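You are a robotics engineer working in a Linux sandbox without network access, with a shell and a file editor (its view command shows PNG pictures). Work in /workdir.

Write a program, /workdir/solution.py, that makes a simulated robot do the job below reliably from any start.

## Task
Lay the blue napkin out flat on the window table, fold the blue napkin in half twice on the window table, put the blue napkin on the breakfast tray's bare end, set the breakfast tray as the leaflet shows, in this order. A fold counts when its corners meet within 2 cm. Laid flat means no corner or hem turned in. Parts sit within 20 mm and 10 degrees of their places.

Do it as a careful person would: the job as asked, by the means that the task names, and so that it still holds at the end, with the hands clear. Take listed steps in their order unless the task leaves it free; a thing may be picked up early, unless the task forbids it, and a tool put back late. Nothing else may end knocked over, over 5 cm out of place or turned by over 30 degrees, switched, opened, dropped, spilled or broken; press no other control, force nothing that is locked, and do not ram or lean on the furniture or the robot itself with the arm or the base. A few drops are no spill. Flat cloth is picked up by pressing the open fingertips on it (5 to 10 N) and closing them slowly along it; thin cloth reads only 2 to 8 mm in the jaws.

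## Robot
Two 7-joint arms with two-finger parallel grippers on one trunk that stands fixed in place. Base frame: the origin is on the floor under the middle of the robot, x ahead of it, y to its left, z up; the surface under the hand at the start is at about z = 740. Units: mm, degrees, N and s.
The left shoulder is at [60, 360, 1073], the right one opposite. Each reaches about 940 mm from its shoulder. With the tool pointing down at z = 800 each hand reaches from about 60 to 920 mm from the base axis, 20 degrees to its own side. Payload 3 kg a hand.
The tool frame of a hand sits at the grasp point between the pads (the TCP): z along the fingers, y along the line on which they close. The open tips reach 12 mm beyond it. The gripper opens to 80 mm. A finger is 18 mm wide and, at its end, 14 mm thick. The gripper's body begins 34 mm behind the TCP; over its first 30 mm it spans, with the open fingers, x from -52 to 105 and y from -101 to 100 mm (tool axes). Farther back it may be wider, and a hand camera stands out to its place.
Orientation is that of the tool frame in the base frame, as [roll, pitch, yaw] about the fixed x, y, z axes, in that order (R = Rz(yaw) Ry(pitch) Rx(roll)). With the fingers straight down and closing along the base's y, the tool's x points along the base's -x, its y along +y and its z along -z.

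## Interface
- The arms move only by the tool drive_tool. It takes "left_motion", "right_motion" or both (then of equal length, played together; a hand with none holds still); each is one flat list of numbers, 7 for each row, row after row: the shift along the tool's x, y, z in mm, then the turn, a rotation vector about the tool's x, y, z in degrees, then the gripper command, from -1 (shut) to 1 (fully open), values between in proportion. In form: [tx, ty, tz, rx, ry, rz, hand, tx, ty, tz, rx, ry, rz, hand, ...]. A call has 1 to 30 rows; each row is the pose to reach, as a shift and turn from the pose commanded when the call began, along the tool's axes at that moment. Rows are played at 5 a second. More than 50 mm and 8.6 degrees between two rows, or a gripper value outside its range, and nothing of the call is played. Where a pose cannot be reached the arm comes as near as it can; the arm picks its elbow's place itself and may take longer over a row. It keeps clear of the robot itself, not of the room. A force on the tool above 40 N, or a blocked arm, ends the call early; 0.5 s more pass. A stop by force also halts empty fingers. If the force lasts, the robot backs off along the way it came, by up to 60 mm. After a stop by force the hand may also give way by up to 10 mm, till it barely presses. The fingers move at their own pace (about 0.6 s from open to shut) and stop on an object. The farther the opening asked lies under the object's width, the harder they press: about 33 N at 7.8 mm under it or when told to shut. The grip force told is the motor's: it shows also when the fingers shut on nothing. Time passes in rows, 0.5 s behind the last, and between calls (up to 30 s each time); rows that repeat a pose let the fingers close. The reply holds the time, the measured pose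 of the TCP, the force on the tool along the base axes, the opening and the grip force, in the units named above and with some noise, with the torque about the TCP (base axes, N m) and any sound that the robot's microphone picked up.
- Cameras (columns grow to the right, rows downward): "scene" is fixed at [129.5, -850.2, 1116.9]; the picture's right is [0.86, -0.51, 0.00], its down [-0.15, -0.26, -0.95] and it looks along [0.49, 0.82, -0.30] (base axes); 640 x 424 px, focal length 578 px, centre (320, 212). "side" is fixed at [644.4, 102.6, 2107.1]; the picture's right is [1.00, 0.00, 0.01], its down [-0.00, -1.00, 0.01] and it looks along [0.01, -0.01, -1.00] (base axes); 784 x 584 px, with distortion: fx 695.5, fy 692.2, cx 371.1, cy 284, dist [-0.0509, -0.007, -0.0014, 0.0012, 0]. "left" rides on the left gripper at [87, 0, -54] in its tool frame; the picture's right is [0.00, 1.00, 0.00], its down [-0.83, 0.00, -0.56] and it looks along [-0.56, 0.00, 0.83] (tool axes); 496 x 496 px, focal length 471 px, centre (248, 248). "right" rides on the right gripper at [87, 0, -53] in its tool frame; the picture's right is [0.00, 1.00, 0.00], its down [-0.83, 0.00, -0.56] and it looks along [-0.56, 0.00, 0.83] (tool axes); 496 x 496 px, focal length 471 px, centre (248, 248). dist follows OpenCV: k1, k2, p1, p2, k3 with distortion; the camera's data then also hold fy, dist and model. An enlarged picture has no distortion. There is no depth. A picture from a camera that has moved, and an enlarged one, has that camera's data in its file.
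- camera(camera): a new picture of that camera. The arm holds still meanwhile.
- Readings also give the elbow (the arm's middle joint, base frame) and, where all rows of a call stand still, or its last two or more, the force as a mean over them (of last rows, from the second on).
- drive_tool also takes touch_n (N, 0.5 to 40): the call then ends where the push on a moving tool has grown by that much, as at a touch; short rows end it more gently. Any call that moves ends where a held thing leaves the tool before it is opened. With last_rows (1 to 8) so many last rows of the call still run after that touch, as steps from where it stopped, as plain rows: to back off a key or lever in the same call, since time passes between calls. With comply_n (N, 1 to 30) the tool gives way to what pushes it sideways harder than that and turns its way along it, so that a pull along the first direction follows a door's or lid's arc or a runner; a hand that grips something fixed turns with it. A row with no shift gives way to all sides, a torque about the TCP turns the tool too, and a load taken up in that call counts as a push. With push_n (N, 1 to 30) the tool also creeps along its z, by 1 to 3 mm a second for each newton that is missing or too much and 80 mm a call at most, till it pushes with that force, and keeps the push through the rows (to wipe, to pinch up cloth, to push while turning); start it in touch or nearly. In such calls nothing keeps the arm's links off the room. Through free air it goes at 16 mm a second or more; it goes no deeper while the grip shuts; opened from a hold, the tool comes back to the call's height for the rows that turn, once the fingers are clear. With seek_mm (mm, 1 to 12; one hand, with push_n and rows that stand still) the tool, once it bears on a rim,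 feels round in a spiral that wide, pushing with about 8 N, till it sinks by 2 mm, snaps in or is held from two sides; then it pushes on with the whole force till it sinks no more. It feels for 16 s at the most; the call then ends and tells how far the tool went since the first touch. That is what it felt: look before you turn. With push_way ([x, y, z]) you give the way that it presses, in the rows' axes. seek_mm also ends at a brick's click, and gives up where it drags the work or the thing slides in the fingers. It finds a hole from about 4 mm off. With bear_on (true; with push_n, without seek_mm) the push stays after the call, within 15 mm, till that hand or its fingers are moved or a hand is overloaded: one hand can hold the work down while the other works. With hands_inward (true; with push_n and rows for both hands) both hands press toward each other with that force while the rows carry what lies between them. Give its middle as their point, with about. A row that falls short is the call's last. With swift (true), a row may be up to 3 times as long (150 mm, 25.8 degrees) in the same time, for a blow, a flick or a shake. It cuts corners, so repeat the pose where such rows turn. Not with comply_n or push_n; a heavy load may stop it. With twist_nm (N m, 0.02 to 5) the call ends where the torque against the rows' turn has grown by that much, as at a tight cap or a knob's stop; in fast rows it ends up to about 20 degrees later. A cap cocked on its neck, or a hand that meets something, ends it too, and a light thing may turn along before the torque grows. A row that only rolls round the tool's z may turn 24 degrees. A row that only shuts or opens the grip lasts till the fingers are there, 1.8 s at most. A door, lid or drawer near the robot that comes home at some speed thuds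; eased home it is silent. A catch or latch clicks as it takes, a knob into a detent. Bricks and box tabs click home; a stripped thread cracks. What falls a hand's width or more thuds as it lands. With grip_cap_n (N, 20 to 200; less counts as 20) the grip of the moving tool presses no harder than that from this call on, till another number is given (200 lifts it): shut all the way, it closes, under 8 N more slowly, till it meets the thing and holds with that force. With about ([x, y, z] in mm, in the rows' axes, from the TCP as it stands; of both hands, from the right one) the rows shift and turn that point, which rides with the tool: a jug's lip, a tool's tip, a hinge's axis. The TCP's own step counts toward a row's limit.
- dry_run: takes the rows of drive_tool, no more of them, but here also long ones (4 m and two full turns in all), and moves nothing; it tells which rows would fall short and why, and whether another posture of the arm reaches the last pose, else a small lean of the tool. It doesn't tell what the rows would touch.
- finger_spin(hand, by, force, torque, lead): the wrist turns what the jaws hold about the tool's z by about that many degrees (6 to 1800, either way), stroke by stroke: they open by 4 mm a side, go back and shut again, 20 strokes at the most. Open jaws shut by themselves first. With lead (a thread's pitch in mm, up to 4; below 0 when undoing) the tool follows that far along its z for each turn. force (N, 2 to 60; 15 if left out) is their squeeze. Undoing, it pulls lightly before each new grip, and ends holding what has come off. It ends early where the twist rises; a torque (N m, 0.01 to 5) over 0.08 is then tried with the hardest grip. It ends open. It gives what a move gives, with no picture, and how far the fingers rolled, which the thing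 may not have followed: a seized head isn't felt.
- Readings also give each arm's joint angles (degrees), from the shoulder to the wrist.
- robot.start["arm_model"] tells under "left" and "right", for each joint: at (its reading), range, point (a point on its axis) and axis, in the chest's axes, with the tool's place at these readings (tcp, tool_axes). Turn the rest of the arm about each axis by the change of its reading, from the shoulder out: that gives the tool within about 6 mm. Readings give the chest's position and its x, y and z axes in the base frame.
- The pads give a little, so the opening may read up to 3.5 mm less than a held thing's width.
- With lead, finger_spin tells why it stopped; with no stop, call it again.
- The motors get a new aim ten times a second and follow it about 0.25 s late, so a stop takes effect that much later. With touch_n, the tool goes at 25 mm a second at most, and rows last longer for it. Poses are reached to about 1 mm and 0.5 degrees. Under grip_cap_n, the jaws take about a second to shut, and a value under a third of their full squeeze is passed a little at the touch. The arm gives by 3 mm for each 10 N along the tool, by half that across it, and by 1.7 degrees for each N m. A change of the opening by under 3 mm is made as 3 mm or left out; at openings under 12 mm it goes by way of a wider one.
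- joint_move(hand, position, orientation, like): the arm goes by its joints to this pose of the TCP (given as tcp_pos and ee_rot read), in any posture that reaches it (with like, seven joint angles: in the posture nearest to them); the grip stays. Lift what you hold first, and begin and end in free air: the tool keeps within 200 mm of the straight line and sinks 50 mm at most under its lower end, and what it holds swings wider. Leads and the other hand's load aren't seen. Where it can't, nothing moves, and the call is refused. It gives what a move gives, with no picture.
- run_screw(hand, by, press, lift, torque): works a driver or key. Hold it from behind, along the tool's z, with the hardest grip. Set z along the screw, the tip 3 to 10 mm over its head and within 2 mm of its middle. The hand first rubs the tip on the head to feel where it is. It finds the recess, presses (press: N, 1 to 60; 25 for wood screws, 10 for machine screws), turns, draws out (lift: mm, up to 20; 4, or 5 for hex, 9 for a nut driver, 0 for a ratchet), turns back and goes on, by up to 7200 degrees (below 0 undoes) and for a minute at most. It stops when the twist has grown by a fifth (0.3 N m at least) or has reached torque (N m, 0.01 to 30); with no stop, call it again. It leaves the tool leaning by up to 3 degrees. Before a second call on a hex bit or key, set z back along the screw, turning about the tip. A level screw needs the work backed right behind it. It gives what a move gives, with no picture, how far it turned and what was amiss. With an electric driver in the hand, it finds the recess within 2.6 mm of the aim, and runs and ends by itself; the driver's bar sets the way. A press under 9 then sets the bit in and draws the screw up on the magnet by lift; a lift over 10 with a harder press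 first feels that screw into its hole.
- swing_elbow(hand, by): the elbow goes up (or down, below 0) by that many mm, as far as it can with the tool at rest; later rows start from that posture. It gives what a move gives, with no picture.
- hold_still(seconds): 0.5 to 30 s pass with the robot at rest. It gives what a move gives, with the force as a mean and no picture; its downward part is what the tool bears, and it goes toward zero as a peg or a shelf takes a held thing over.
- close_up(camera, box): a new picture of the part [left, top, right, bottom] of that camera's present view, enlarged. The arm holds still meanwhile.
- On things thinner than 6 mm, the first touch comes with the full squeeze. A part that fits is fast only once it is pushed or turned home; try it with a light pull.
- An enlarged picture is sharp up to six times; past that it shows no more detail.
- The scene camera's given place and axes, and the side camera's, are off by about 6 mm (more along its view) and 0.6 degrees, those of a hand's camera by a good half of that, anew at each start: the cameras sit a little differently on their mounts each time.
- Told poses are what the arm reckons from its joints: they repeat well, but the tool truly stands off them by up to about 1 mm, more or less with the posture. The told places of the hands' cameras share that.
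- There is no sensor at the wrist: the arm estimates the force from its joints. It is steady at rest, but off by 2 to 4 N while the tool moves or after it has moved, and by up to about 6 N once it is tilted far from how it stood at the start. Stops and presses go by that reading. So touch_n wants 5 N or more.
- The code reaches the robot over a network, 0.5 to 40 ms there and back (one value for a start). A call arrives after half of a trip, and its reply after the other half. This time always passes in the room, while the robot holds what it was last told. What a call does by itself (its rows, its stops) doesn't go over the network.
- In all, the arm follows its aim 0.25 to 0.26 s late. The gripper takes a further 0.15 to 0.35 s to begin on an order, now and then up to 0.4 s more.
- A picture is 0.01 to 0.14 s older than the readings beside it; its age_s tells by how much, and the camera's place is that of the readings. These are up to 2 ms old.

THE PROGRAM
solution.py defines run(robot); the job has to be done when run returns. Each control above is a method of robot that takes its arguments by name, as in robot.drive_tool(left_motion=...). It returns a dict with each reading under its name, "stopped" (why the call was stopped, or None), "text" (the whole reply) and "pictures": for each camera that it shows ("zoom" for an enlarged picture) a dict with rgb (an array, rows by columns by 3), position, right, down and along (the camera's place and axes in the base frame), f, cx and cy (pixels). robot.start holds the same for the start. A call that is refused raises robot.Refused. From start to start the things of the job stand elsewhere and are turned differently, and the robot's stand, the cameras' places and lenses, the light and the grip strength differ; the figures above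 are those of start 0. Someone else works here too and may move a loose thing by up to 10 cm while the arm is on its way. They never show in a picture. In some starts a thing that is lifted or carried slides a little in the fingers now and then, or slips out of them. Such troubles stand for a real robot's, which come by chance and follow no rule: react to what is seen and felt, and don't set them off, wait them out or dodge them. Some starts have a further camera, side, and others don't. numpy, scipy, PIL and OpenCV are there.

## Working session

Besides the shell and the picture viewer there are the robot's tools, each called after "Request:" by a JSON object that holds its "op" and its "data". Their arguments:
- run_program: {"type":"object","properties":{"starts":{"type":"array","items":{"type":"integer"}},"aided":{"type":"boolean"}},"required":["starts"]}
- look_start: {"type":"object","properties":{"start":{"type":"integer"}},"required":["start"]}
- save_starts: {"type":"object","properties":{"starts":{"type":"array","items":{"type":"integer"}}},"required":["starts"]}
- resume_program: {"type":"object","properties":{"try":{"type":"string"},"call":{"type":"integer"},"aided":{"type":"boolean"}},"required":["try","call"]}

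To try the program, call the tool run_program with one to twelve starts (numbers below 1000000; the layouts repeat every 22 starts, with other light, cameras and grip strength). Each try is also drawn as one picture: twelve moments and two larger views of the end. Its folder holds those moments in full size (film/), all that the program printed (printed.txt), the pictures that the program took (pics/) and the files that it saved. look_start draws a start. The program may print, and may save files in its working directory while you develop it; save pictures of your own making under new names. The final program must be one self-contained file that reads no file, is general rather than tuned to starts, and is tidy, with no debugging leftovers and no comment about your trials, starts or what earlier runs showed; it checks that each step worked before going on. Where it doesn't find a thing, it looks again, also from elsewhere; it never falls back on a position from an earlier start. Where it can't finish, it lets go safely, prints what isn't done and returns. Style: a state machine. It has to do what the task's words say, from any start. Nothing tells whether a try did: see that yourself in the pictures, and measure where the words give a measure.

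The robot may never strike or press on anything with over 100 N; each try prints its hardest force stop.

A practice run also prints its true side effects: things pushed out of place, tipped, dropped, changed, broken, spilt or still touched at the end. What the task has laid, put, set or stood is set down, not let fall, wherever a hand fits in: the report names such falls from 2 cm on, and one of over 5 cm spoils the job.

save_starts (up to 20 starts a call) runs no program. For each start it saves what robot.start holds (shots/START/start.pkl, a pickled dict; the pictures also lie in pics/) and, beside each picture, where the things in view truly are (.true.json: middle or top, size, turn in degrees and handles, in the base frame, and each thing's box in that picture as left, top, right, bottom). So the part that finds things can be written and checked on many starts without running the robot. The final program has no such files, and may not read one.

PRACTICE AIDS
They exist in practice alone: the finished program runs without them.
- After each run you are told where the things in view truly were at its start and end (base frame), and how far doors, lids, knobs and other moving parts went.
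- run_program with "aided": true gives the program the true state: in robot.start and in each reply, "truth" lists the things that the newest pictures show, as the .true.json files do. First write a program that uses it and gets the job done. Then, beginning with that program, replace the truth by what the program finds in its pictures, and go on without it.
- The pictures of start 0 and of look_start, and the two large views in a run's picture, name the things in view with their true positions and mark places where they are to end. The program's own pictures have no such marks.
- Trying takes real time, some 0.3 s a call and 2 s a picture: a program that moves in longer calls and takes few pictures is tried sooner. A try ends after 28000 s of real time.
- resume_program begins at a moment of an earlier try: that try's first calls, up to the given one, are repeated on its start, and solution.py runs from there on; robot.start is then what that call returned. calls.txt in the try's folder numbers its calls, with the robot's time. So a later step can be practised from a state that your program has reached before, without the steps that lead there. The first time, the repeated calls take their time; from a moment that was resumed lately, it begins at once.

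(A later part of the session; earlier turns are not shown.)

View /workdir/view/a.png

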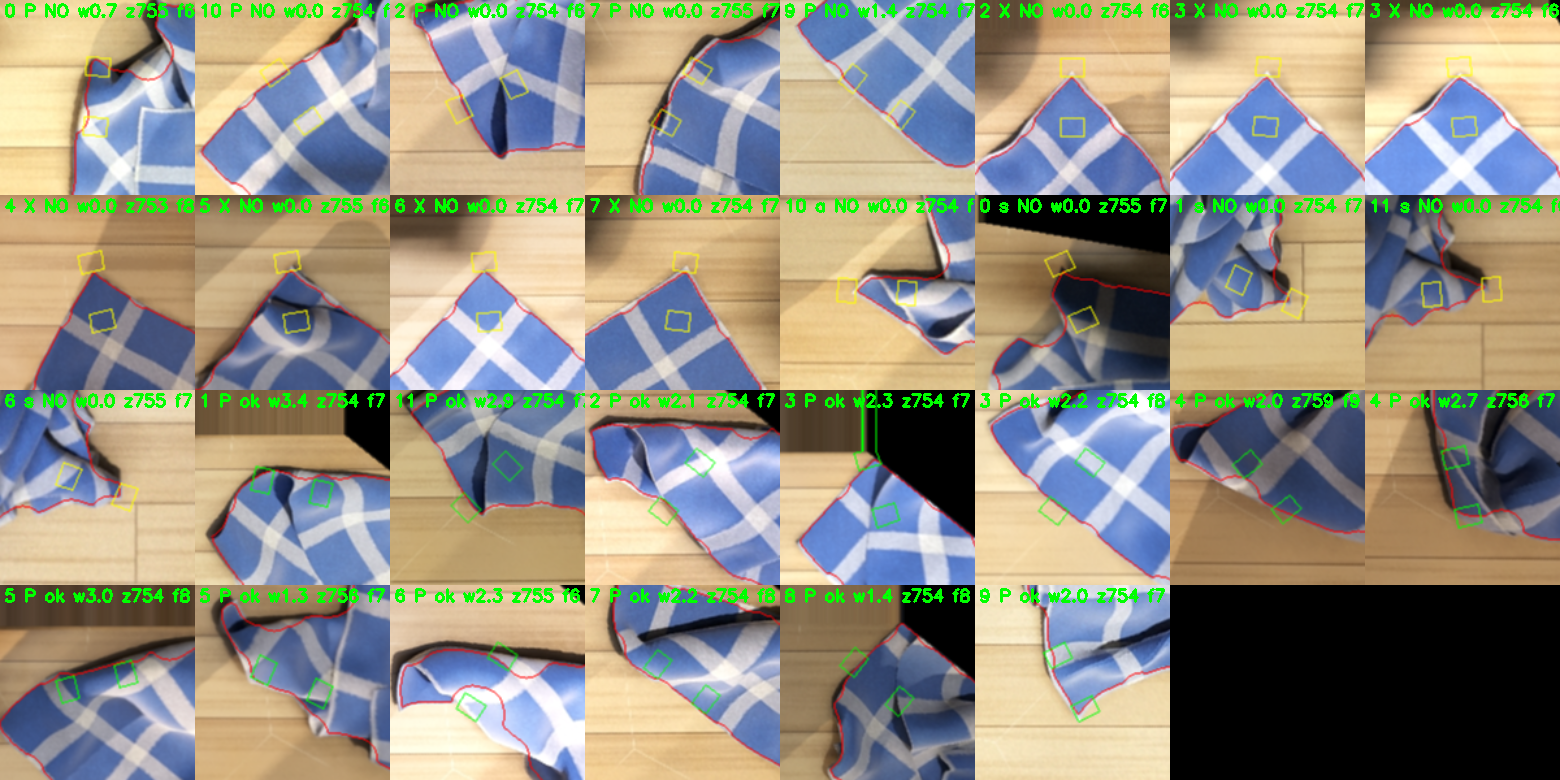

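```bash
cd /workdir && ls && ls runs | head -80 && cat src/a_base.py src/b_arms.py
```

```text
dev
pics
runs
shots
solution.py
src
start0
view
003_start0
004_start0
005_start1
005_start4
006_start1
006_start2
006_start4
006_start6
007_start4
008_start0
008_start1
008_start10
008_start11
008_start2
008_start3
008_start4
008_start5
008_start6
008_start7
008_start8
008_start9
import cv2
import numpy as np
from scipy import ndimage, optimize
from scipy.spatial.transform import Rotation

HANDS = ("left", "right")
SIDE = {"left": 1.0, "right": -1.0}
OTHER = {"left": "right", "right": "left"}


# ---------------------------------------------------------------- geometry

def vec(*values):
    return np.array(values, float)


def norm(v):
    return float(np.linalg.norm(v))


def unit(v):
    return np.asarray(v, float) / max(norm(v), 1e-9)


def heading(degrees):
    return vec(np.cos(np.radians(degrees)), np.sin(np.radians(degrees)))


def azimuth(v):
    return float(np.degrees(np.arctan2(v[1], v[0])))


def across(v):
    return vec(-v[1], v[0])


def wrap(angle, period=360.0):
    return (angle + period / 2) % period - period / 2


def at(xy, z):
    return vec(xy[0], xy[1], z)


class Pose:
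    """A hand pose: the fingers point down, roll by `yaw` about the vertical (0: they
    close along y, the camera is on the robot's side) and then lean by |lean| degrees
    toward the horizontal direction `lean`."""

    DOWN = np.diag([-1.0, 1.0, -1.0])

    def __init__(self, p, yaw=0.0, lean=(0.0, 0.0)):
        self.p = np.array(p, float)
        self.yaw = float(yaw)
        self.lean = np.array(lean, float)

    @staticmethod
    def swing(lean):
        return Rotation.from_rotvec([lean[1], -lean[0], 0.0], degrees=True).as_matrix()

    @classmethod
    def from_axes(cls, p, axes, near_yaw):
        fingers = axes[:, 2]
        lean = unit(fingers[:2]) * np.degrees(np.arccos(np.clip(-fingers[2], -1, 1)))
        yaw = azimuth(-(cls.swing(lean).T @ axes)[:, 0])
        return cls(p, near_yaw + wrap(yaw - near_yaw), lean)

    @property
    def axes(self):
        roll = Rotation.from_euler("z", self.yaw, degrees=True).as_matrix()
        return self.swing(self.lean) @ roll @ self.DOWN

    def moved(self, shift):
        return Pose(self.p + shift, self.yaw, self.lean)

    def raised(self, height):
        return self.moved(vec(0, 0, height))

    def placed(self, p):
        return Pose(p, self.yaw, self.lean)

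    def toward(self, other, t):
        return Pose(self.p + (other.p - self.p) * t, self.yaw + (other.yaw - self.yaw) * t,
                    self.lean + (other.lean - self.lean) * t)


class View:
    """A picture with the model of the camera that took it."""

    def __init__(self, picture):
        self.rgb = picture["rgb"]
        self.origin = np.array(picture["position"], float)
        self.axes = np.array([picture["right"], picture["down"], picture["along"]], float)
        self.focal = vec(picture["f"], picture.get("fy", picture["f"]))
        self.centre = vec(picture["cx"], picture["cy"]) - 0.5
        self.size = vec(self.rgb.shape[1], self.rgb.shape[0])

    def pixels(self, points):
        local = (np.asarray(points, float) - self.origin) @ self.axes.T
        return local[..., :2] / np.maximum(local[..., 2:], 1.0) * self.focal + self.centre

    def rays(self, pixels):
        flat = (np.asarray(pixels, float) - self.centre) / self.focal
        return np.concatenate([flat, np.ones_like(flat[..., :1])], -1) @ self.axes

    def on_level(self, pixels, z):
        rays = self.rays(pixels)
        return self.origin + rays * (z - self.origin[2]) / np.minimum(rays[..., 2:], -1e-6)

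    def inside(self, pixels, margin=0.0):
        return np.all((pixels >= margin) & (pixels <= self.size - 1 - margin), -1)


# ---------------------------------------------------------------- arms

class Arms:
    """Both arms: readings, reach and smooth moves through waypoints."""

    WRIST_BACK, WRIST_ASIDE, STRETCH = 207.0, 88.0, 703.0
    ROW_TURN = 8.0
    ROLL_RANGE = (-112.0, 202.0)

    def __init__(self, robot):
        self.robot = robot
        self.now = dict(robot.start)
        self.shoulder = {h: vec(60, 360 * SIDE[h], 1073) for h in HANDS}
        for hand, model in robot.start.get("arm_model", {}).items():
            self.shoulder[hand] = vec(*model["point"][0]) + robot.start["chest position"]
        self.opening = {h: 0.0 if self.now[h + "_grip_force"] > 5 else self.width(h) for h in HANDS}

    def call(self, control, **arguments):
        reply = getattr(self.robot, control)(**arguments)
        self.now.update(reply)
        return reply

    def look(self, hand):
        return View(self.call("camera", camera=hand)["pictures"][hand])

    def width(self, hand):
        return float(self.now[hand + "_width"])

    def force(self, hand):
        return np.array(self.now[hand + "_force"], float)

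    def bearing(self, hand, p):
        return azimuth(p[:2] - self.shoulder[hand][:2])

    def pose(self, hand):
        p = np.array(self.now[hand + "_tcp_pos"], float)
        axes = Rotation.from_euler("xyz", self.now[hand + "_ee_rot"], degrees=True).as_matrix()
        wrist_roll = self.now[hand + "_joint angles"][6]
        return Pose.from_axes(p, axes, self.bearing(hand, p) + SIDE[hand] * wrist_roll)

    def stretch(self, hand, pose):
        """The distance from shoulder to wrist that the pose asks for."""
        fingers = pose.axes[:, 2]
        arm = pose.p - self.WRIST_BACK * fingers - self.shoulder[hand]
        along = arm @ fingers
        return float(np.hypot(along, norm(arm - along * fingers) - self.WRIST_ASIDE))

    def can_roll(self, hand, pose):
        roll = SIDE[hand] * (self.bearing(hand, pose.p) - pose.yaw)
        return self.ROLL_RANGE[0] <= roll <= self.ROLL_RANGE[1]

    def reachable(self, hand, pose):
        return self.stretch(hand, pose) <= self.STRETCH and self.can_roll(hand, pose)

    def within_reach(self, hand, pose):
        """The pose, leant outward as far as the arm needs to get there."""
        outward = heading(self.bearing(hand, pose.p))

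        def leant(angle):
            return Pose(pose.p, pose.yaw, pose.lean + outward * angle)

        def excess(angle):
            return self.stretch(hand, leant(angle)) - self.STRETCH - 3

        if excess(0) <= 0:
            return pose
        most = max(5.0, 55.0 - pose.lean @ outward)
        return leant(optimize.brentq(excess, 0, most, xtol=0.05) if excess(most) < 0 else most)

    def rows_along(self, routes, speed, ease):
        """Cuts the routes (equally many waypoints a hand) into rows of bounded length."""
        hands = list(routes)
        fine = {h: [self.pose(h)] for h in hands}
        last = {h: fine[h][0] for h in hands}
        for leg in range(len(routes[hands[0]])):
            ends = {h: routes[h][leg] for h in hands}
            count = 1 + int(max(max(norm(ends[h].p - last[h].p) / 8, abs(ends[h].yaw - last[h].yaw) / 2,
                                    norm(ends[h].lean - last[h].lean) / 2) for h in hands))
            for h in hands:
                fine[h] += [self.within_reach(h, last[h].toward(ends[h], (i + 1) / count))
                            for i in range(count)]
            last = ends
        cost = np.max([[max(norm(b.p - a.p) / (speed / 5),
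                            (abs(b.yaw - a.yaw) ** 2 + norm(b.lean - a.lean) ** 2) ** 0.5 / (self.ROW_TURN - 0.8))
                        for a, b in zip(fine[h], fine[h][1:])] for h in hands], 0)
        done = np.concatenate([[0], np.cumsum(cost + 1e-9)])
        count = max(1, int(np.ceil(done[-1])) + ease)
        index = np.arange(count)
        weights = np.minimum(1, np.minimum(index + 1, count - index) / (ease + 1))
        while weights.sum() < done[-1]:
            weights = np.insert(weights, len(weights) // 2, 1.0)
        marks = np.interp(np.cumsum(weights) / weights.sum() * done[-1], done, np.arange(len(done)))
        lower = np.minimum(marks.astype(int), len(done) - 2)
        return {h: [fine[h][i].toward(fine[h][i + 1], m - i) for i, m in zip(lower, marks)] for h in hands}

    def play(self, rows, openings, **options):
        """Plays poses and openings row by row; gives the reason of an early stop, if any."""
        count = len(next(iter(rows.values())))
        for first in range(0, count, 30):
            motions = {}
            for hand, poses in rows.items():
                here = self.pose(hand)
                numbers = []
                for pose, opening in zip(poses[first:first + 30], openings[hand][first:first + 30]):
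                    turn = Rotation.from_matrix(here.axes.T @ pose.axes).as_rotvec(degrees=True)
                    numbers += [*(here.axes.T @ (pose.p - here.p)), *turn, np.clip(opening / 40 - 1, -1, 1)]
                    self.opening[hand] = opening
                motions[hand + "_motion"] = [float(n) for n in numbers]
            reply = self.call("drive_tool", **motions, **options)
            if reply["stopped"]:
                return reply["stopped"]
        return None

    def move(self, routes, speed=220.0, ease=1, opening=None, dwell=0, **options):
        """Moves one or both hands through their waypoints. `opening` maps a hand to the
        width that it takes on the way."""
        rows = self.rows_along(routes, speed, ease)
        rows = {h: poses + poses[-1:] * dwell for h, poses in rows.items()}
        openings = {h: [(opening or {}).get(h, self.opening[h])] * len(rows[h]) for h in rows}
        return self.play(rows, openings, **options)

    def grip(self, hands, widths, **options):
        """Steps the jaws of the given hands through the widths, standing still."""
        rows = {h: [self.pose(h)] * len(widths) for h in hands}
        return self.play(rows, {h: list(widths) for h in hands}, **options)
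```

```bash
cd /workdir && cat src/c_cloth.py dev/dbg.py solution.py
```

```text
# ---------------------------------------------------------------- seeing the napkin

def blueness(rgb):
    smooth = cv2.GaussianBlur(rgb.astype(np.float32), (0, 0), 0.8)
    return (smooth[..., 2] - smooth[..., 0]) / (smooth.sum(2) + 30)


def blue_level(values):
    """The blueness halfway between the cloth's blue squares and their surroundings."""
    blue, rest = values[values > 0.08], values[values < 0.0]
    if len(blue) < 150 or len(rest) < 150:
        return 0.06
    return float(np.clip((np.percentile(blue, 70) + np.median(rest)) / 2, 0.01, 0.09))


def disc(radius):
    return cv2.getStructuringElement(cv2.MORPH_ELLIPSE, (2 * radius + 1, 2 * radius + 1))


def ring(xy, radius, z, count=24):
    angles = np.linspace(0, 2 * np.pi, count, endpoint=False)
    return np.c_[xy[0] + radius * np.cos(angles), xy[1] + radius * np.sin(angles), np.full(count, z)]


def unobstructed(view, opening, bodies=()):
    """The pixels that neither the hand's own fingers nor the given bodies (point clouds) cover."""
    free = np.ones(view.rgb.shape[:2], np.uint8)
    height, width = free.shape
    gap = max(0.0, opening / 2 - 5) * width / 112
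    free[int(0.745 * height):, :int(width / 2 - gap)] = 0
    free[int(0.745 * height):, int(width / 2 + gap):] = 0
    for body in bodies:
        if ((body - view.origin) @ view.axes[2]).min() > 30:
            cv2.fillConvexPoly(free, cv2.convexHull(view.pixels(body).astype(np.int32)), 0)
    return free


class TopView:
    """A picture redrawn as seen from above on a level surface; rows run along x, columns along y."""

    def __init__(self, view, low, high, z, free=None, cell=1.0):
        self.low, self.cell = np.array(low, float), cell
        self.xy = np.stack(np.meshgrid(np.arange(low[0], high[0], cell), np.arange(low[1], high[1], cell),
                                       indexing="ij"), -1)
        points = np.concatenate([self.xy, np.full_like(self.xy[..., :1], z)], -1)
        self.pixels = view.pixels(points).astype(np.float32)
        self.seen = view.inside(self.pixels, 1)
        if free is not None:
            self.seen &= self.sample(free, cv2.INTER_NEAREST) > 0

    def sample(self, image, method=cv2.INTER_LINEAR):
        return cv2.remap(image, self.pixels, None, method)

    def value(self, grid, xy, order=0):
        index = (np.asarray(xy, float) - self.low) / self.cell
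        return ndimage.map_coordinates(grid.astype(np.float32), np.moveaxis(np.atleast_2d(index), -1, 0), order=order)


class Outline(TopView):
    """The napkin's outline on a level surface."""

    def __init__(self, view, low, high, z, free):
        super().__init__(view, low, high, z, free)
        self.blueness = self.sample(blueness(view.rgb))
        self.level = blue_level(self.blueness[self.seen])
        self.blue = cv2.morphologyEx(((self.blueness > self.level) & self.seen).astype(np.uint8),
                                     cv2.MORPH_OPEN, disc(1))
        joined = cv2.morphologyEx(np.pad(self.blue, 20), cv2.MORPH_CLOSE, disc(15))[20:-20, 20:-20]
        labels, count = ndimage.label(joined)
        sizes = np.bincount(labels.ravel(), minlength=2)[1:]
        self.mask = ndimage.binary_fill_holes(labels == 1 + np.argmax(sizes))
        self.area = float(self.mask.sum())
        self.points = self.xy[self.mask]
        self.rim = self.xy[self.mask & ~ndimage.binary_erosion(self.mask)]
        self.sure = cv2.erode(np.pad(self.seen.astype(np.uint8), 1), disc(5))[1:-1, 1:-1]

    def is_sure(self, xy):
        """Whether the surroundings of these points are in the picture."""
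        return self.value(self.sure, xy) > 0

    def wedge(self, tip, radius=24.0):
        """The outline's angle at a point of its rim, and the direction into the cloth."""
        offsets = self.points - tip
        near = offsets[np.hypot(*offsets.T) < radius]
        return 360 * len(near) / (np.pi * radius ** 2), unit(near.mean(0)) if len(near) else vec(1, 0)

    def farthest(self, direction):
        return self.points[np.argmax(self.points @ direction)]

    def spikes(self, radius=22, widest=135.0):
        """The outline's tips as (point, angle, inward direction), sharpest first."""
        kernel = disc(radius).astype(np.float32)
        share = cv2.filter2D(self.mask.astype(np.float32), -1, kernel / kernel.sum(), borderType=cv2.BORDER_CONSTANT)
        rim = self.rim[self.is_sure(self.rim)]
        angles = 360 * self.value(share, rim)
        found = []
        for i in np.argsort(angles):
            if angles[i] > widest:
                break
            if all(norm(rim[i] - tip) > 35 for tip, _, _ in found):
                found.append((rim[i], float(angles[i]), self.wedge(rim[i])[1]))
        return found
import time, pickle
exec(open('/workdir/src/a_base.py').read()); exec(open('/workdir/src/b_arms.py').read())
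class DArms(Arms):
    def __init__(s,robot):
        Arms.__init__(s,robot); s.t0=time.time(); s.n=0; s.fixed=dict(robot.start.get('pictures') or {}); s.f=open('log.txt','a')
    def call(s,control,**a):
        r=Arms.call(s,control,**a); s.n+=1
        if r.get('stopped') and 'as much as was asked' not in r['stopped']: s.say('  STOP',r['stopped'])
        if control=='drive_tool':
            extra=[l for l in r['text'].split('\n') if not l.startswith(('clock','left_','right_','chest','left joints','right joints','stopped','stops so far'))]
            if extra: s.say('  NOTE',extra)
        for k,p in (r.get('pictures') or {}).items():
            pickle.dump(dict(pic=p,truth=r.get('truth'),cam=a.get('camera'),now={k:v for k,v in s.now.items() if k not in('pictures','truth','arm_model','text')}),open(f'p{s.n:03d}_{k}.pkl','wb'))
        return r
    def say(s,*a): print(*a,file=s.f,flush=True)
    def T(s,name):
        for t in s.now.get('truth',[]):
            if t['name']==name: return t
    def corners(s): return np.array(s.T('blue napkin')['own_corners'],float)
    def log(s,msg=''):
        n=s.T('blue napkin'); I=lambda v:' '.join(str(int(round(x))) for x in v)
        s.say(f"#{s.n} {s.now['clock']:.0f}s {msg}: "+' '.join(f"{h[0].upper()}[{I(s.pose(h).p)}|{s.pose(h).yaw:.0f}] w{s.width(h)} fz{s.force(h)[2]:.0f}" for h in HANDS), ('| '+', '.join(I(c) for c in n['own_corners'])+f" open {n['lies_open']}") if n else '')
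    def zoom(s,c,P,half):
        if c not in s.fixed: s.fixed[c]=s.call('camera',camera=c)['pictures'][c]
        k=View(s.fixed[c]); u=k.pixels(P); d=(np.array(P)-k.origin)@k.axes[2]; r=half*k.focal[0]/d; W,H=k.size
        return s.call('close_up',camera=c,box=[int(v) for v in[max(0,u[0]-r),max(0,u[1]-r),min(W,u[0]+r),min(H,u[1]+r)]])
def blue(rgb):
    f=rgb.astype(np.float32); return ((f[...,2]-f[...,0])/(f.sum(2)+30)>0.06).astype(np.uint8)
def topview(c,x0,x1,y0,y1,z=741,s=1.0):
    xs=np.arange(x1,x0,-s); ys=np.arange(y1,y0,-s); X,Y=np.meshgrid(xs,ys,indexing='ij')
    uv=c.pixels(np.dstack([X,Y,np.full_like(X,z)])).astype(np.float32)
    return cv2.remap(c.rgb,uv[...,0],uv[...,1],cv2.INTER_LINEAR),np.dstack([X,Y])
def save(name,rgb): cv2.imwrite(name+'.png',rgb[...,::-1])
def pinch(b,targets,w=24,force=7,z0=800):
    b.move({h:[p.placed(at(p.p,z0)),p.placed(at(p.p,756.5))] for h,p in targets.items()},opening={h:w for h in targets})
    b.grip(list(targets),[w,w,w,w*.66,w*.33,0],push_n=force); b.log('pinched')
def yaw_for(b,h,p,d):
    "closing along d"
    return b.bearing(h,p)+wrap(azimuth(d)-90-b.bearing(h,p)+SIDE[h]*15,180)-SIDE[h]*15
exec(open('/workdir/dev/dbg.py').read()); exec(open('/workdir/src/c_cloth.py').read())
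class Lost(Exception): pass
class J:
    def __init__(s,robot):
        s.a=b=DArms(robot); s.y0=b.T('window table')['top'][1]; s.z=740.; s.edge=525.
        s.bowl=vec(*b.T('coffee bowl')['centre']); s.var=int(abs(robot.start['left_tcp_pos'][0])*10)%2; b.say('variant',s.var,'y0',s.y0)
    def outline(s,h,z=741):
        b=s.a; v=b.look(h); free=unobstructed(v,b.width(h),[np.r_[ring(s.bowl,48,752),ring(s.bowl,62,816)]])
        o=Outline(v,(s.edge-3,s.y0-260),(990,s.y0+330),z,free)
        im=o.sample(v.rgb); im[~o.seen]//=3; im[o.mask&~ndimage.binary_erosion(o.mask)]=(255,0,0); save(f'o{b.n:03d}',im)
        return o
    def park(s,h): return Pose([450,s.y0+SIDE[h]*380,1050],-SIDE[h]*55)
    def pinch(s,T,w=24,z0=800):
        b=s.a; hs=list(T)
        for attempt in range(2):
            b.move({h:[p.placed(at(p.p,z0)),p.placed(at(p.p,s.z+15))] for h,p in T.items()},opening={h:w for h in hs})
            b.grip(hs,[w]*5,push_n=7)
            if min(b.force(h)[2] for h in hs)<5: b.grip(hs,[w]*3,push_n=7)
            b.grip(hs,[w*.66,w*.33,0],push_n=7); b.log('pinched')
            b.move({h:[b.pose(h).raised(35)] for h in hs},speed=120)
            if min(b.width(h) for h in hs)>0.6: return True
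            b.log('PINCH FAILED'); return False
    def held(s,*hs):
        if min(s.a.width(h) for h in hs)<0.6: raise Lost('slipped')
    def letgo(s):
        b=s.a; b.log('letgo')
        for h in HANDS:
            if b.width(h)>0.6 and b.opening[h]==0:
                b.move({h:[Pose([660,s.y0+SIDE[h]*110,b.pose(h).p[2]]),Pose([660,s.y0+SIDE[h]*130,830])]}); b.grip([h],[30,30])
            b.move({h:[b.pose(h).raised(70),s.park(h)]},opening={h:80})
    def anchor(s):
        b=s.a; y0=s.y0
        watch=Pose([450,y0-380,1080],57,heading(57)*31)
        b.move({'left':[Pose([590,y0+40,1030],-10)],'right':[watch]},opening={'left':80,'right':80})
        o=s.outline('left',744)
        cands=[]
        for tip,ang,d in o.spikes():
            p=tip+d*16; P=Pose(at(p,755),yaw_for(b,'left',p,d))
            if b.reachable('left',P): cands.append((abs(ang-75),ang,tip,P))
        cands.sort(key=lambda c:c[0]); b.say('spikes',[(int(c[1]),c[2].tolist()) for c in cands])
        P=cands[min(s.fails,len(cands)-1)][3]
        for rnd in range(3):
            if not s.pinch({'left':P},w=30,z0=850 if rnd==0 else 820): raise Lost('anchor pinch')
            ty=y0-85
            b.move({'left':[b.pose('left').raised(100),Pose([640,ty,1215],0,(20,-20))],'right':[watch,watch]},ease=2,dwell=3); b.log('hang'); s.held('left')
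            v=b.look('right'); top=b.pose('left').p; side=across(unit((top-v.origin)[:2]))
            zs=np.arange(top[2]-120,735,-2.); us=np.arange(-130,130,2.)
            pts=np.dstack([top[0]+side[0]*us[None]+0*zs[:,None],top[1]+side[1]*us[None]+0*zs[:,None],zs[:,None]+0*us[None]])
            m=cv2.remap(blueness(v.rgb),v.pixels(pts).astype(np.float32),None,cv2.INTER_LINEAR)>0.03
            m=cv2.morphologyEx(cv2.morphologyEx(m.astype(np.uint8),cv2.MORPH_OPEN,disc(1)),cv2.MORPH_CLOSE,disc(7)); lab,n=ndimage.label(m); m=lab==1+np.argmax(np.bincount(lab.ravel(),minlength=2)[1:])
            L=top[2]-zs[np.nonzero(m.any(1))[0].max()] if m.any() else 430; b.say('len seen',L,'true',top[2]-b.corners()[:,2].min())
            L=np.clip(L+10,250,455); drop=min(0.62*L+20,L-110)
            b.move({'left':[Pose([640,ty-15,740+L+15],0,(20,-20)),Pose([640,ty-15+1.3*drop,740+L+15-drop],0,(0,-30))]},speed=150); b.log('laid'); s.held('left')
            b.move({'right':[Pose([560,y0-140,960],35)]})
            o=s.outline('right'); hand=b.pose('left').p; tip=o.farthest(unit(vec(0,-1))); ang,d=o.wedge(tip)
            span=norm(hand-at(tip,741)); b.say('tip',tip,'angle',int(ang),'span',int(span))
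            true_off=min(norm(c-hand) for c in b.corners()); b.say('anchor is off corner by',int(true_off))
            if true_off<50: return o,tip,d
            b.move({'left':[Pose([640,min(hand[1],y0+190),820])],'right':[watch]}); b.grip(['left'],[30,30]); b.move({'left':[b.pose('left').raised(60)]})
            p=tip+d*15; P=Pose(at(p,755),yaw_for(b,'left',p,d))
        raise Lost('no anchor')
    def neighbour(s,o,tip,d):
        b=s.a; y0=s.y0; axis=unit(b.pose('left').p[:2]-tip)
        r=np.hypot(*(o.rim-tip).T); Q=o.rim[(r>78)&(r<82)&o.is_sure(o.rim)]; lat=(Q-tip)@across(axis)
        Q=Q[np.argmax(np.abs(lat)+8*(lat>0))]; _,n=o.wedge(Q,18)
        if s.var==0: p=Q+n*18; P=Pose(at(p,755),yaw_for(b,'right',p,n)); w=32
        else: p=Q+n*8; P=Pose(at(p,755),yaw_for(b,'right',p,across(n))); w=32
        b.say('P',p,lat.min(),lat.max(),b.stretch('right',P))
        if not s.pinch({'right':P},w=w): raise Lost('hem pinch')
        D=325; ym=y0+25
        b.move({k:[b.pose(k).raised(100),Pose([570,ym+SIDE[k]*D/2,1040])] for k in HANDS},ease=2,dwell=3); b.log('two'); s.held(*HANDS)
        b.move({k:[Pose([560,ym+SIDE[k]*D/2,1015]),Pose([770,ym+SIDE[k]*D/2,860],0,(15,0))] for k in HANDS},speed=150); b.log('laid3'); s.held(*HANDS)
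        b.move({'right':[Pose([770,ym-D/2+20,815],0,(15,0))]}); b.grip(['right'],[30,30])
        b.move({'right':[b.pose('right').raised(70),Pose([540,ym-50,950],15)]},opening={'right':80}); b.log('rel')
        o=s.outline('right'); tip=o.farthest(vec(-1,0)); ang,d=o.wedge(tip); b.say('X',tip,int(ang)); p=tip+d*15
        if not s.pinch({'right':Pose(at(p,755),yaw_for(b,'right',p,d))}): raise Lost('X pinch')
        s.xyaw=b.pose('right').yaw
    def spread(s):
        b=s.a; ym=s.y0+20; D=250
        b.move({k:[b.pose(k).raised(100),Pose([740,ym+SIDE[k]*D/2,1090],0,(25,0))] for k in HANDS},ease=2,dwell=2); b.log('adjacent'); s.held(*HANDS)
        b.zoom('scene',[740,ym,920],260)
        for D in (265,280):
            b.move({k:[Pose([740,ym+SIDE[k]*D/2,1090],0,(25,0))] for k in HANDS},dwell=2,ease=0); b.log(f'D{D} fy {b.force("left")[1]} {b.force("right")[1]}')
        s.held(*HANDS); D=270
        b.move({k:[Pose([850,ym+SIDE[k]*D/2,1065],0,(40,0)),Pose([850,ym+SIDE[k]*D/2,1035],0,(40,0)),Pose([600,ym+SIDE[k]*D/2,790],0,(15,0)),Pose([550,ym+SIDE[k]*D/2,760],0,(10,0))] for k in HANDS},speed=130); b.log('flat?'); s.held(*HANDS)
        b.grip(HANDS,[24,24]); b.move({k:[b.pose(k).moved(vec(-20,0,40))] for k in HANDS})
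        b.move({'left':[Pose([560,ym+10,1080],0)],'right':[s.park('right')]},opening={'left':80,'right':80}); b.log('RESULT'); s.outline('left')
def run(robot):
    j=J(robot); j.fails=0
    for k in range(2):
        try:
            j.neighbour(*j.anchor()); j.spread(); break
        except Lost as e:
            j.a.say('LOST',e); j.fails+=1; j.letgo()
```

```bash
cd /workdir && cat runs/008_start0/log.txt | cut -c1-220 | head -40; ls runs/008_start0; cat runs/008_start0/calls.txt | cut -c1-200 | head -50; cat dev/show.py dev/pk.py dev/mont.py
```

```text
variant 1 y0 100.0
spikes [(102, [689.0, 24.0]), (108, [806.0, 200.0]), (120, [696.0, 158.0])]
#5 13s pinched: L[703 34 755|-53] w2.5 fz5 R[450 -280 1080|57] w79.9 fz1 | 747 140 741, 802 209 749, 723 63 745, 713 21 741 open 0.18
#7 18s hang: L[640 15 1215|0] w2.5 fz-0 R[450 -280 1080|57] w79.9 fz1 | 601 -43 920, 669 74 782, 539 -45 930, 660 11 1209 open 0.14
len seen 370.0 true 432.9000000000001
#9 22s laid: L[642 332 879|-0] w2.5 fz-1 R[450 -280 1080|57] w79.9 fz1 | 637 80 747, 651 91 741, 552 92 742, 660 325 869 open 0.4
tip [714.  31.] angle 149 span 339
anchor is off corner by 21
P [633.3078699   49.99407381] -73.81278486135405 76.27368450096333 626.5551838976259
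#14 35s pinched: L[642 332 879|-0] w2.5 fz-1 R[634 51 755|88] w0.7 fz6 | 644 83 753, 663 96 741, 556 90 741, 660 325 868 open 0.4
#15 36s PINCH FAILED: L[642 332 879|-0] w2.5 fz-1 R[634 50 787|88] w0.4 fz1 | 644 83 753, 663 96 741, 554 91 742, 660 325 868 open 0.4
LOST hem pinch
#15 36s letgo: L[642 332 879|-0] w2.5 fz-1 R[634 50 787|88] w0.4 fz1 | 644 83 753, 663 96 741, 554 91 742, 660 325 868 open 0.4
spikes [(95, [789.0, 81.0]), (96, [560.0, 86.0]), (120, [701.0, 282.0]), (123, [612.0, 51.0]), (126, [612.0, 273.0])]
#24 59s pinched: L[576 93 755|-67] w0.0 fz7 R[450 -280 1080|57] w79.6 fz1 | 637 77 745, 660 94 741, 542 83 741, 634 174 741 open 0.37
#25 60s PINCH FAILED: L[574 93 786|-67] w0.0 fz-1 R[450 -280 1080|57] w79.6 fz1 | 638 77 746, 660 94 741, 538 82 742, 634 174 741 open 0.37
LOST anchor pinch
#25 60s letgo: L[574 93 786|-67] w0.0 fz-1 R[450 -280 1080|57] w79.6 fz1 | 638 77 746, 660 94 741, 538 82 742, 634 174 741 open 0.37
calls.txt
film
film.png
log.txt
o002.png
o011.png
o021.png
p002_left.pkl
p008_right.pkl
p011_right.pkl
p021_left.pkl
pics
printed.txt
solution.py
1 2.6 s drive_tool
2 2.6 s camera
3 5.2 s drive_tool
4 6.7 s drive_tool
5 13.2 s drive_tool
6 14.3 s drive_tool
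7 18.0 s drive_tool
8 18.0 s camera
9 22.2 s drive_tool
10 24.4 s drive_tool
11 24.4 s camera
12 27.1 s drive_tool
13 28.6 s drive_tool
14 35.1 s drive_tool
15 36.2 s drive_tool
16 38.2 s drive_tool
17 39.5 s drive_tool
18 42.3 s drive_tool
19 45.4 s drive_tool
20 47.9 s drive_tool
21 47.9 s camera
22 51.1 s drive_tool
23 52.6 s drive_tool
24 58.9 s drive_tool
25 60.0 s drive_tool
26 63.2 s drive_tool
27 65.1 s drive_tool
import sys,glob,cv2,os
sys.path.insert(0,'/workdir/dev')
from mont import mont
# usage: show.py run cols scale [names or prefix numbers]
run=sorted(glob.glob(f'/workdir/runs/{sys.argv[1]}*'))[0]; cols=int(sys.argv[2]); sc=float(sys.argv[3])
if len(sys.argv)>4:
    fs=[]
    for a in sys.argv[4:]:
        g=sorted(glob.glob(f'{run}/pics/{a}*.png')) or sorted(glob.glob(f'{run}/{a}*.png')) or sorted(glob.glob(f'{run}/{a}*.jpg'))
        fs+=g
else: fs=[f for f in sorted(glob.glob(run+'/pics/*.png')) if '/000_' not in f]
mont([cv2.imread(f) for f in fs],cols,'/workdir/view/a.png',sc,[os.path.basename(f)[:-4] for f in fs]); print(len(fs))
import sys,glob,pickle,cv2,os
sys.path.insert(0,'/workdir/dev')
from mont import mont
def load(f): return pickle.load(open(f,'rb'))
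if __name__=='__main__':
    cols=int(sys.argv[1]); sc=float(sys.argv[2]); fs=[]
    for a in sys.argv[3:]:
        r,p=a.split('/'); fs+=sorted(glob.glob(f'/workdir/runs/{r}/{p}'+('' if '.' in p else '*.pkl')))
    ims=[load(f)['pic']['rgb'][...,::-1] if f.endswith('pkl') else cv2.imread(f) for f in fs]
    H=int(496*sc); ims=[cv2.resize(i,(int(i.shape[1]*H/i.shape[0]),H),interpolation=cv2.INTER_AREA) for i in ims]
    ims=[i[:,max(0,(i.shape[1]-int(H*1.15))//2):][:,:int(H*1.15)] for i in ims] if len(set(i.shape[1] for i in ims))>1 else ims
    mont(ims,cols,'/workdir/view/a.png',1,[f.split('/')[-2].split('start')[1]+':'+os.path.basename(f)[:-4] for f in fs]); print(len(fs))
import cv2, numpy as np
def mont(ims, cols, out, scale=1.0, labels=None):
    ims=[cv2.resize(i,None,fx=scale,fy=scale,interpolation=cv2.INTER_AREA) if scale!=1 else i.copy() for i in ims]
    h=max(i.shape[0] for i in ims); w=max(i.shape[1] for i in ims)
    rows=(len(ims)+cols-1)//cols
    M=np.zeros((rows*h,cols*w,3),np.uint8)
    for k,i in enumerate(ims):
        if i.ndim==2: i=cv2.cvtColor(i,cv2.COLOR_GRAY2BGR)
        i=np.ascontiguousarray(i)
        if labels: cv2.putText(i,str(labels[k]),(4,16),0,0.55,(0,255,0),2)
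        M[k//cols*h:k//cols*h+i.shape[0],k%cols*w:k%cols*w+i.shape[1]]=i
    cv2.imwrite(out,M)
```

```bash
cd /workdir && cat runs/007_start4/solution.py; cat runs/007_start4/log.txt 2>/dev/null| cut -c1-200 | head -40;  cat runs/007_start4/printed.txt | cut -c1-200 | head -40
```

```text
exec(open('/workdir/dev/dbg.py').read())
def run(robot):
    b=DArms(robot); h='right'
    b.log('start')
    for (w,inset,rows,force) in [(24,16,3,7),(24,30,3,7),(24,16,6,7),(16,14,3,7),(36,22,5,7),(24,8,3,9)]:
        cs=b.corners(); T=cs[3]; d=unit(cs[1][:2]-T[:2]); p=T[:2]+d*inset
        P=Pose(at(p,755),yaw_for(b,h,p,d))
        b.say('--- w,inset,rows,force',w,inset,rows,force)
        b.move({h:[P.raised(40),P]},opening={h:w}); b.log('down')
        b.grip([h],[w]*5,push_n=force); b.log('pressed')
        b.grip([h],list(np.linspace(w,0,rows+1)[1:]),push_n=force); b.log('shut')
        b.move({h:[P.raised(40)]}); b.log('lifted'); b.look(h)
        b.move({h:[P.raised(6)]}); b.grip([h],[24,24]); b.move({h:[P.raised(60)]}); b.log('released')
#0 16s start: L[650 429 930|-0] w1.4 fz3 R[450 -200 1050|55] w79.9 fz0 | 669 266 741, 647 417 909, 643 286 742, 725 43 741 open 0.42
--- w,inset,rows,force 24 16 3 7
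#1 19s down: L[650 428 930|-0] w1.4 fz1 R[723 58 757|12] w24.2 fz1 | 669 266 741, 647 416 909, 643 286 742, 726 44 742 open 0.42
#2 21s pressed: L[650 428 930|-0] w1.4 fz1 R[724 58 753|12] w24.1 fz7 | 669 266 741, 647 416 909, 643 286 742, 726 45 740 open 0.42
#3 23s shut: L[650 428 930|-0] w1.4 fz1 R[724 59 753|12] w1.5 fz7 | 669 266 741, 647 416 909, 643 285 742, 726 55 740 open 0.42
#4 24s lifted: L[650 428 930|-0] w1.4 fz1 R[720 58 791|12] w1.5 fz0 | 669 266 741, 647 416 909, 643 285 742, 730 51 769 open 0.41
#8 27s released: L[650 428 930|-0] w1.4 fz1 R[722 58 815|12] w23.5 fz1 | 669 266 741, 647 416 909, 642 285 742, 733 44 741 open 0.42
--- w,inset,rows,force 24 30 3 7
#9 29s down: L[650 428 930|-0] w1.4 fz1 R[727 74 756|13] w23.5 fz1 | 669 266 741, 647 416 909, 642 285 742, 732 42 741 open 0.42
#10 30s pressed: L[650 428 930|-0] w1.4 fz1 R[727 74 754|13] w23.5 fz7 | 669 266 741, 647 416 909, 642 285 742, 733 42 740 open 0.42
#11 32s shut: L[650 428 930|-0] w1.4 fz1 R[727 74 754|13] w0.0 fz7 | 669 267 741, 647 416 909, 642 285 742, 729 53 740 open 0.42
#12 33s lifted: L[650 428 930|-0] w1.4 fz0 R[726 73 791|13] w0.0 fz1 | 669 267 741, 647 416 909, 642 285 742, 732 50 741 open 0.42
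#16 37s released: L[650 428 930|-0] w1.4 fz0 R[727 73 815|13] w23.9 fz0 | 669 267 741, 647 416 909, 642 285 742, 732 50 741 open 0.42
--- w,inset,rows,force 24 16 6 7
#17 38s down: L[650 428 930|-0] w1.4 fz1 R[728 66 756|13] w23.9 fz1 | 669 267 741, 647 416 909, 642 285 742, 732 50 741 open 0.42
#18 40s pressed: L[650 428 930|-0] w1.4 fz1 R[729 66 753|13] w23.9 fz6 | 669 267 741, 647 416 909, 642 285 742, 732 50 740 open 0.42
#19 46s shut: L[650 428 930|-0] w1.4 fz1 R[729 67 753|13] w2.0 fz7 | 669 267 741, 647 416 909, 642 284 743, 732 61 740 open 0.42
#20 47s lifted: L[650 428 930|-0] w1.4 fz1 R[727 64 791|13] w2.0 fz1 | 669 267 741, 647 416 909, 642 284 742, 729 60 772 open 0.42
#24 51s released: L[650 428 930|-0] w1.4 fz2 R[728 65 815|13] w23.9 fz0 | 669 267 741, 647 416 909, 641 286 743, 738 50 741 open 0.43
--- w,inset,rows,force 16 14 3 7
#25 52s down: L[650 428 930|-0] w1.4 fz1 R[734 64 755|14] w16.0 fz1 | 669 267 741, 647 416 909, 641 286 743, 738 50 741 open 0.43
#26 53s pressed: L[650 428 930|-0] w1.4 fz1 R[735 64 753|14] w16.0 fz7 | 669 267 741, 647 416 909, 641 286 743, 739 50 740 open 0.42
#27 56s shut: L[650 428 930|-0] w1.4 fz1 R[735 64 754|14] w2.0 fz7 | 669 267 741, 647 416 909, 641 286 743, 738 60 740 open 0.42
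#28 56s lifted: L[650 428 930|-0] w1.4 fz1 R[734 64 790|14] w2.0 fz-0 | 669 267 741, 647 416 909, 641 285 743, 736 60 771 open 0.42
#32 60s released: L[650 428 930|-0] w1.4 fz1 R[736 64 815|14] w23.9 fz-0 | 669 267 741, 647 416 909, 641 286 743, 743 48 741 open 0.43
--- w,inset,rows,force 36 22 5 7
#33 61s down: L[650 428 930|-0] w1.4 fz1 R[737 69 755|15] w35.8 fz1 | 669 267 741, 647 416 909, 641 286 743, 743 48 741 open 0.43
#34 63s pressed: L[650 428 930|-0] w1.4 fz1 R[738 69 754|15] w35.8 fz7 | 669 267 741, 647 416 909, 641 286 743, 745 49 740 open 0.43
#35 66s shut: L[650 428 930|-0] w1.4 fz1 R[738 70 754|15] w2.1 fz7 | 669 267 741, 647 416 909, 641 286 743, 740 70 740 open 0.41
#36 66s lifted: L[650 428 930|-0] w1.4 fz2 R[736 68 789|15] w2.1 fz-0 | 669 267 741, 647 416 909, 641 286 743, 738 66 771 open 0.41
#40 70s released: L[650 428 930|-0] w1.4 fz2 R[737 69 815|15] w24.1 fz0 | 669 267 741, 647 416 909, 640 286 743, 750 48 741 open 0.43
--- w,inset,rows,force 24 8 3 9
#41 71s down: L[650 428 930|-0] w1.4 fz1 R[748 56 755|15] w24.1 fz0 | 669 267 741, 647 416 909, 640 286 743, 751 46 741 open 0.43
#42 73s pressed: L[650 428 930|-0] w1.4 fz1 R[749 57 753|15] w23.9 fz9 | 669 267 741, 647 416 909, 640 286 743, 754 47 740 open 0.43
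#43 75s shut: L[650 428 930|-0] w1.4 fz1 R[750 57 753|15] w1.8 fz9 | 669 266 741, 647 416 909, 640 285 743, 753 57 740 open 0.42
#44 76s lifted: L[650 428 930|-0] w1.4 fz1 R[747 55 789|16] w1.8 fz0 | 669 266 741, 647 416 908, 640 285 743, 749 54 773 open 0.43
#48 79s released: L[650 428 930|-0] w1.4 fz1 R[748 56 815|16] w23.8 fz1 | 668 266 741, 647 416 908, 640 286 743, 757 46 741 open 0.43
```

```bash
cd /workdir && for s in 1 2 3 4 5 6 7 8 9 10 11; do echo "== $s"; grep -h -B1 -A1 "STOP" runs/008_start$s/log.txt | grep -v NOTE | cut -c1-150 | head -7; done | head -70; cat runs/008_start8/printed.txt | cut -c1-400 | tail -5
```

```text
== 1
#34 72s letgo: L[769 238 859|-0] w2.3 fz1 R[608 104 856|61] w0.0 fz0 | 608 130 741, 775 248 842, 762 14 741, 796 -121 746 open 0.42
  STOP stopped in row 4 (right hand): the force on the tool passed its limit at 40 N (the readings are from after the stop) (hand on the other arm); t
  STOP stopped in row 2 (right hand): the force on the tool passed its limit at 40 N (the readings are from after the stop); the commanded pose is now
== 2
#44 103s letgo: L[770 138 860|0] w2.4 fz2 R[575 -12 785|90] w0.0 fz0 | 559 -7 741, 777 138 848, 825 -73 741, 790 -213 759 open 0.58
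  STOP stopped in row 5 (right hand): the force on the tool passed its limit at 40 N (the readings are from after the stop) (hand on the other arm); t
== 3
#25 57s letgo: L[770 237 859|0] w2.1 fz0 R[613 81 786|88] w0.0 fz-0 | 592 82 741, 760 248 838, 729 2 741, 776 12 747 open 0.45
  STOP stopped in row 4 (left hand): the force on the tool passed its limit at 40 N (the readings are from after the stop) (hand on the other arm); th
--
#66 143s letgo: L[770 238 860|0] w1.9 fz-0 R[592 103 786|95] w0.0 fz2 | 567 102 741, 788 -130 747, 719 42 741, 784 218 830 open 0.64
  STOP stopped in row 4 (left hand): the force on the tool passed its limit at 40 N (the readings are from after the stop) (hand on the other arm); th
== 4
#55 127s letgo: L[770 339 860|0] w2.0 fz1 R[624 169 854|76] w0.0 fz1 | 747 42 741, 634 179 741, 793 332 839, 894 111 742 open 0.39
  STOP stopped in row 4 (left hand): the force on the tool passed its limit at 40 N (the readings are from after the stop) (hand on the other arm); th
  STOP stopped in row 3 (right hand): the force on the tool passed its limit at 40 N (the readings are from after the stop); the commanded pose is now
== 5
  STOP stopped in row 3 (left hand): the force on the tool passed its limit at 40 N (the readings are from after the stop); the commanded pose is now 
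--
#43 97s pinched: L[640 360 892|-0] w2.3 fz1 R[649 88 756|-23] w1.3 fz7 | 607 35 769, 636 121 754, 663 356 887, 546 132 752 open 0.3
  STOP stopped in row 3 (right hand): the held thing left the tool; the commanded pose is now the measured one
== 6
#33 65s letgo: L[770 238 861|-0] w1.6 fz-1 R[601 50 784|94] w0.0 fz-1 | 747 1 741, 766 238 862, 587 49 744, 738 -55 742 open 0.54
  STOP stopped in row 5 (right hand): the force on the tool passed its limit at 40 N (the readings are from after the stop); the commanded pose is now
== 7
#25 56s letgo: L[770 237 860|0] w1.8 fz0 R[602 98 776|83] w0.0 fz2 | 583 101 741, 769 245 838, 718 13 741, 794 -107 742 open 0.43
  STOP stopped in row 4 (right hand): the force on the tool passed its limit at 40 N (the readings are from after the stop); the commanded pose is now
== 8
spikes [(95, [760.0, 160.0]), (128, [760.0, 256.0])]
  STOP stopped in row 11 (left hand): the force on the tool passed its limit at 40 N (the readings are from after the stop); the commanded pose is now
== 9
#14 33s pinched: L[640 368 872|0] w2.3 fz0 R[700 114 754|117] w2.0 fz7 | 729 116 743, 650 120 741, 712 340 741, 639 360 859 open 0.27
  STOP stopped in row 23 (right hand): the held thing left the tool; the commanded pose is now the measured one
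#16 39s two: L[570 338 1040|-0] w2.3 fz1 R[570 13 1040|-0] w0.0 fz1 | 581 223 754, 572 225 741, 598 314 887, 568 338 1024 open 0.13
== 10
== 11
#34 70s letgo: L[770 288 859|-0] w2.6 fz1 R[580 142 884|49] w0.0 fz-1 | 597 204 741, 751 -86 745, 725 30 741, 772 281 838 open 0.54
  STOP stopped in row 4 (right hand): the force on the tool passed its limit at 40 N (the readings are from after the stop) (hand on the other arm); t
```

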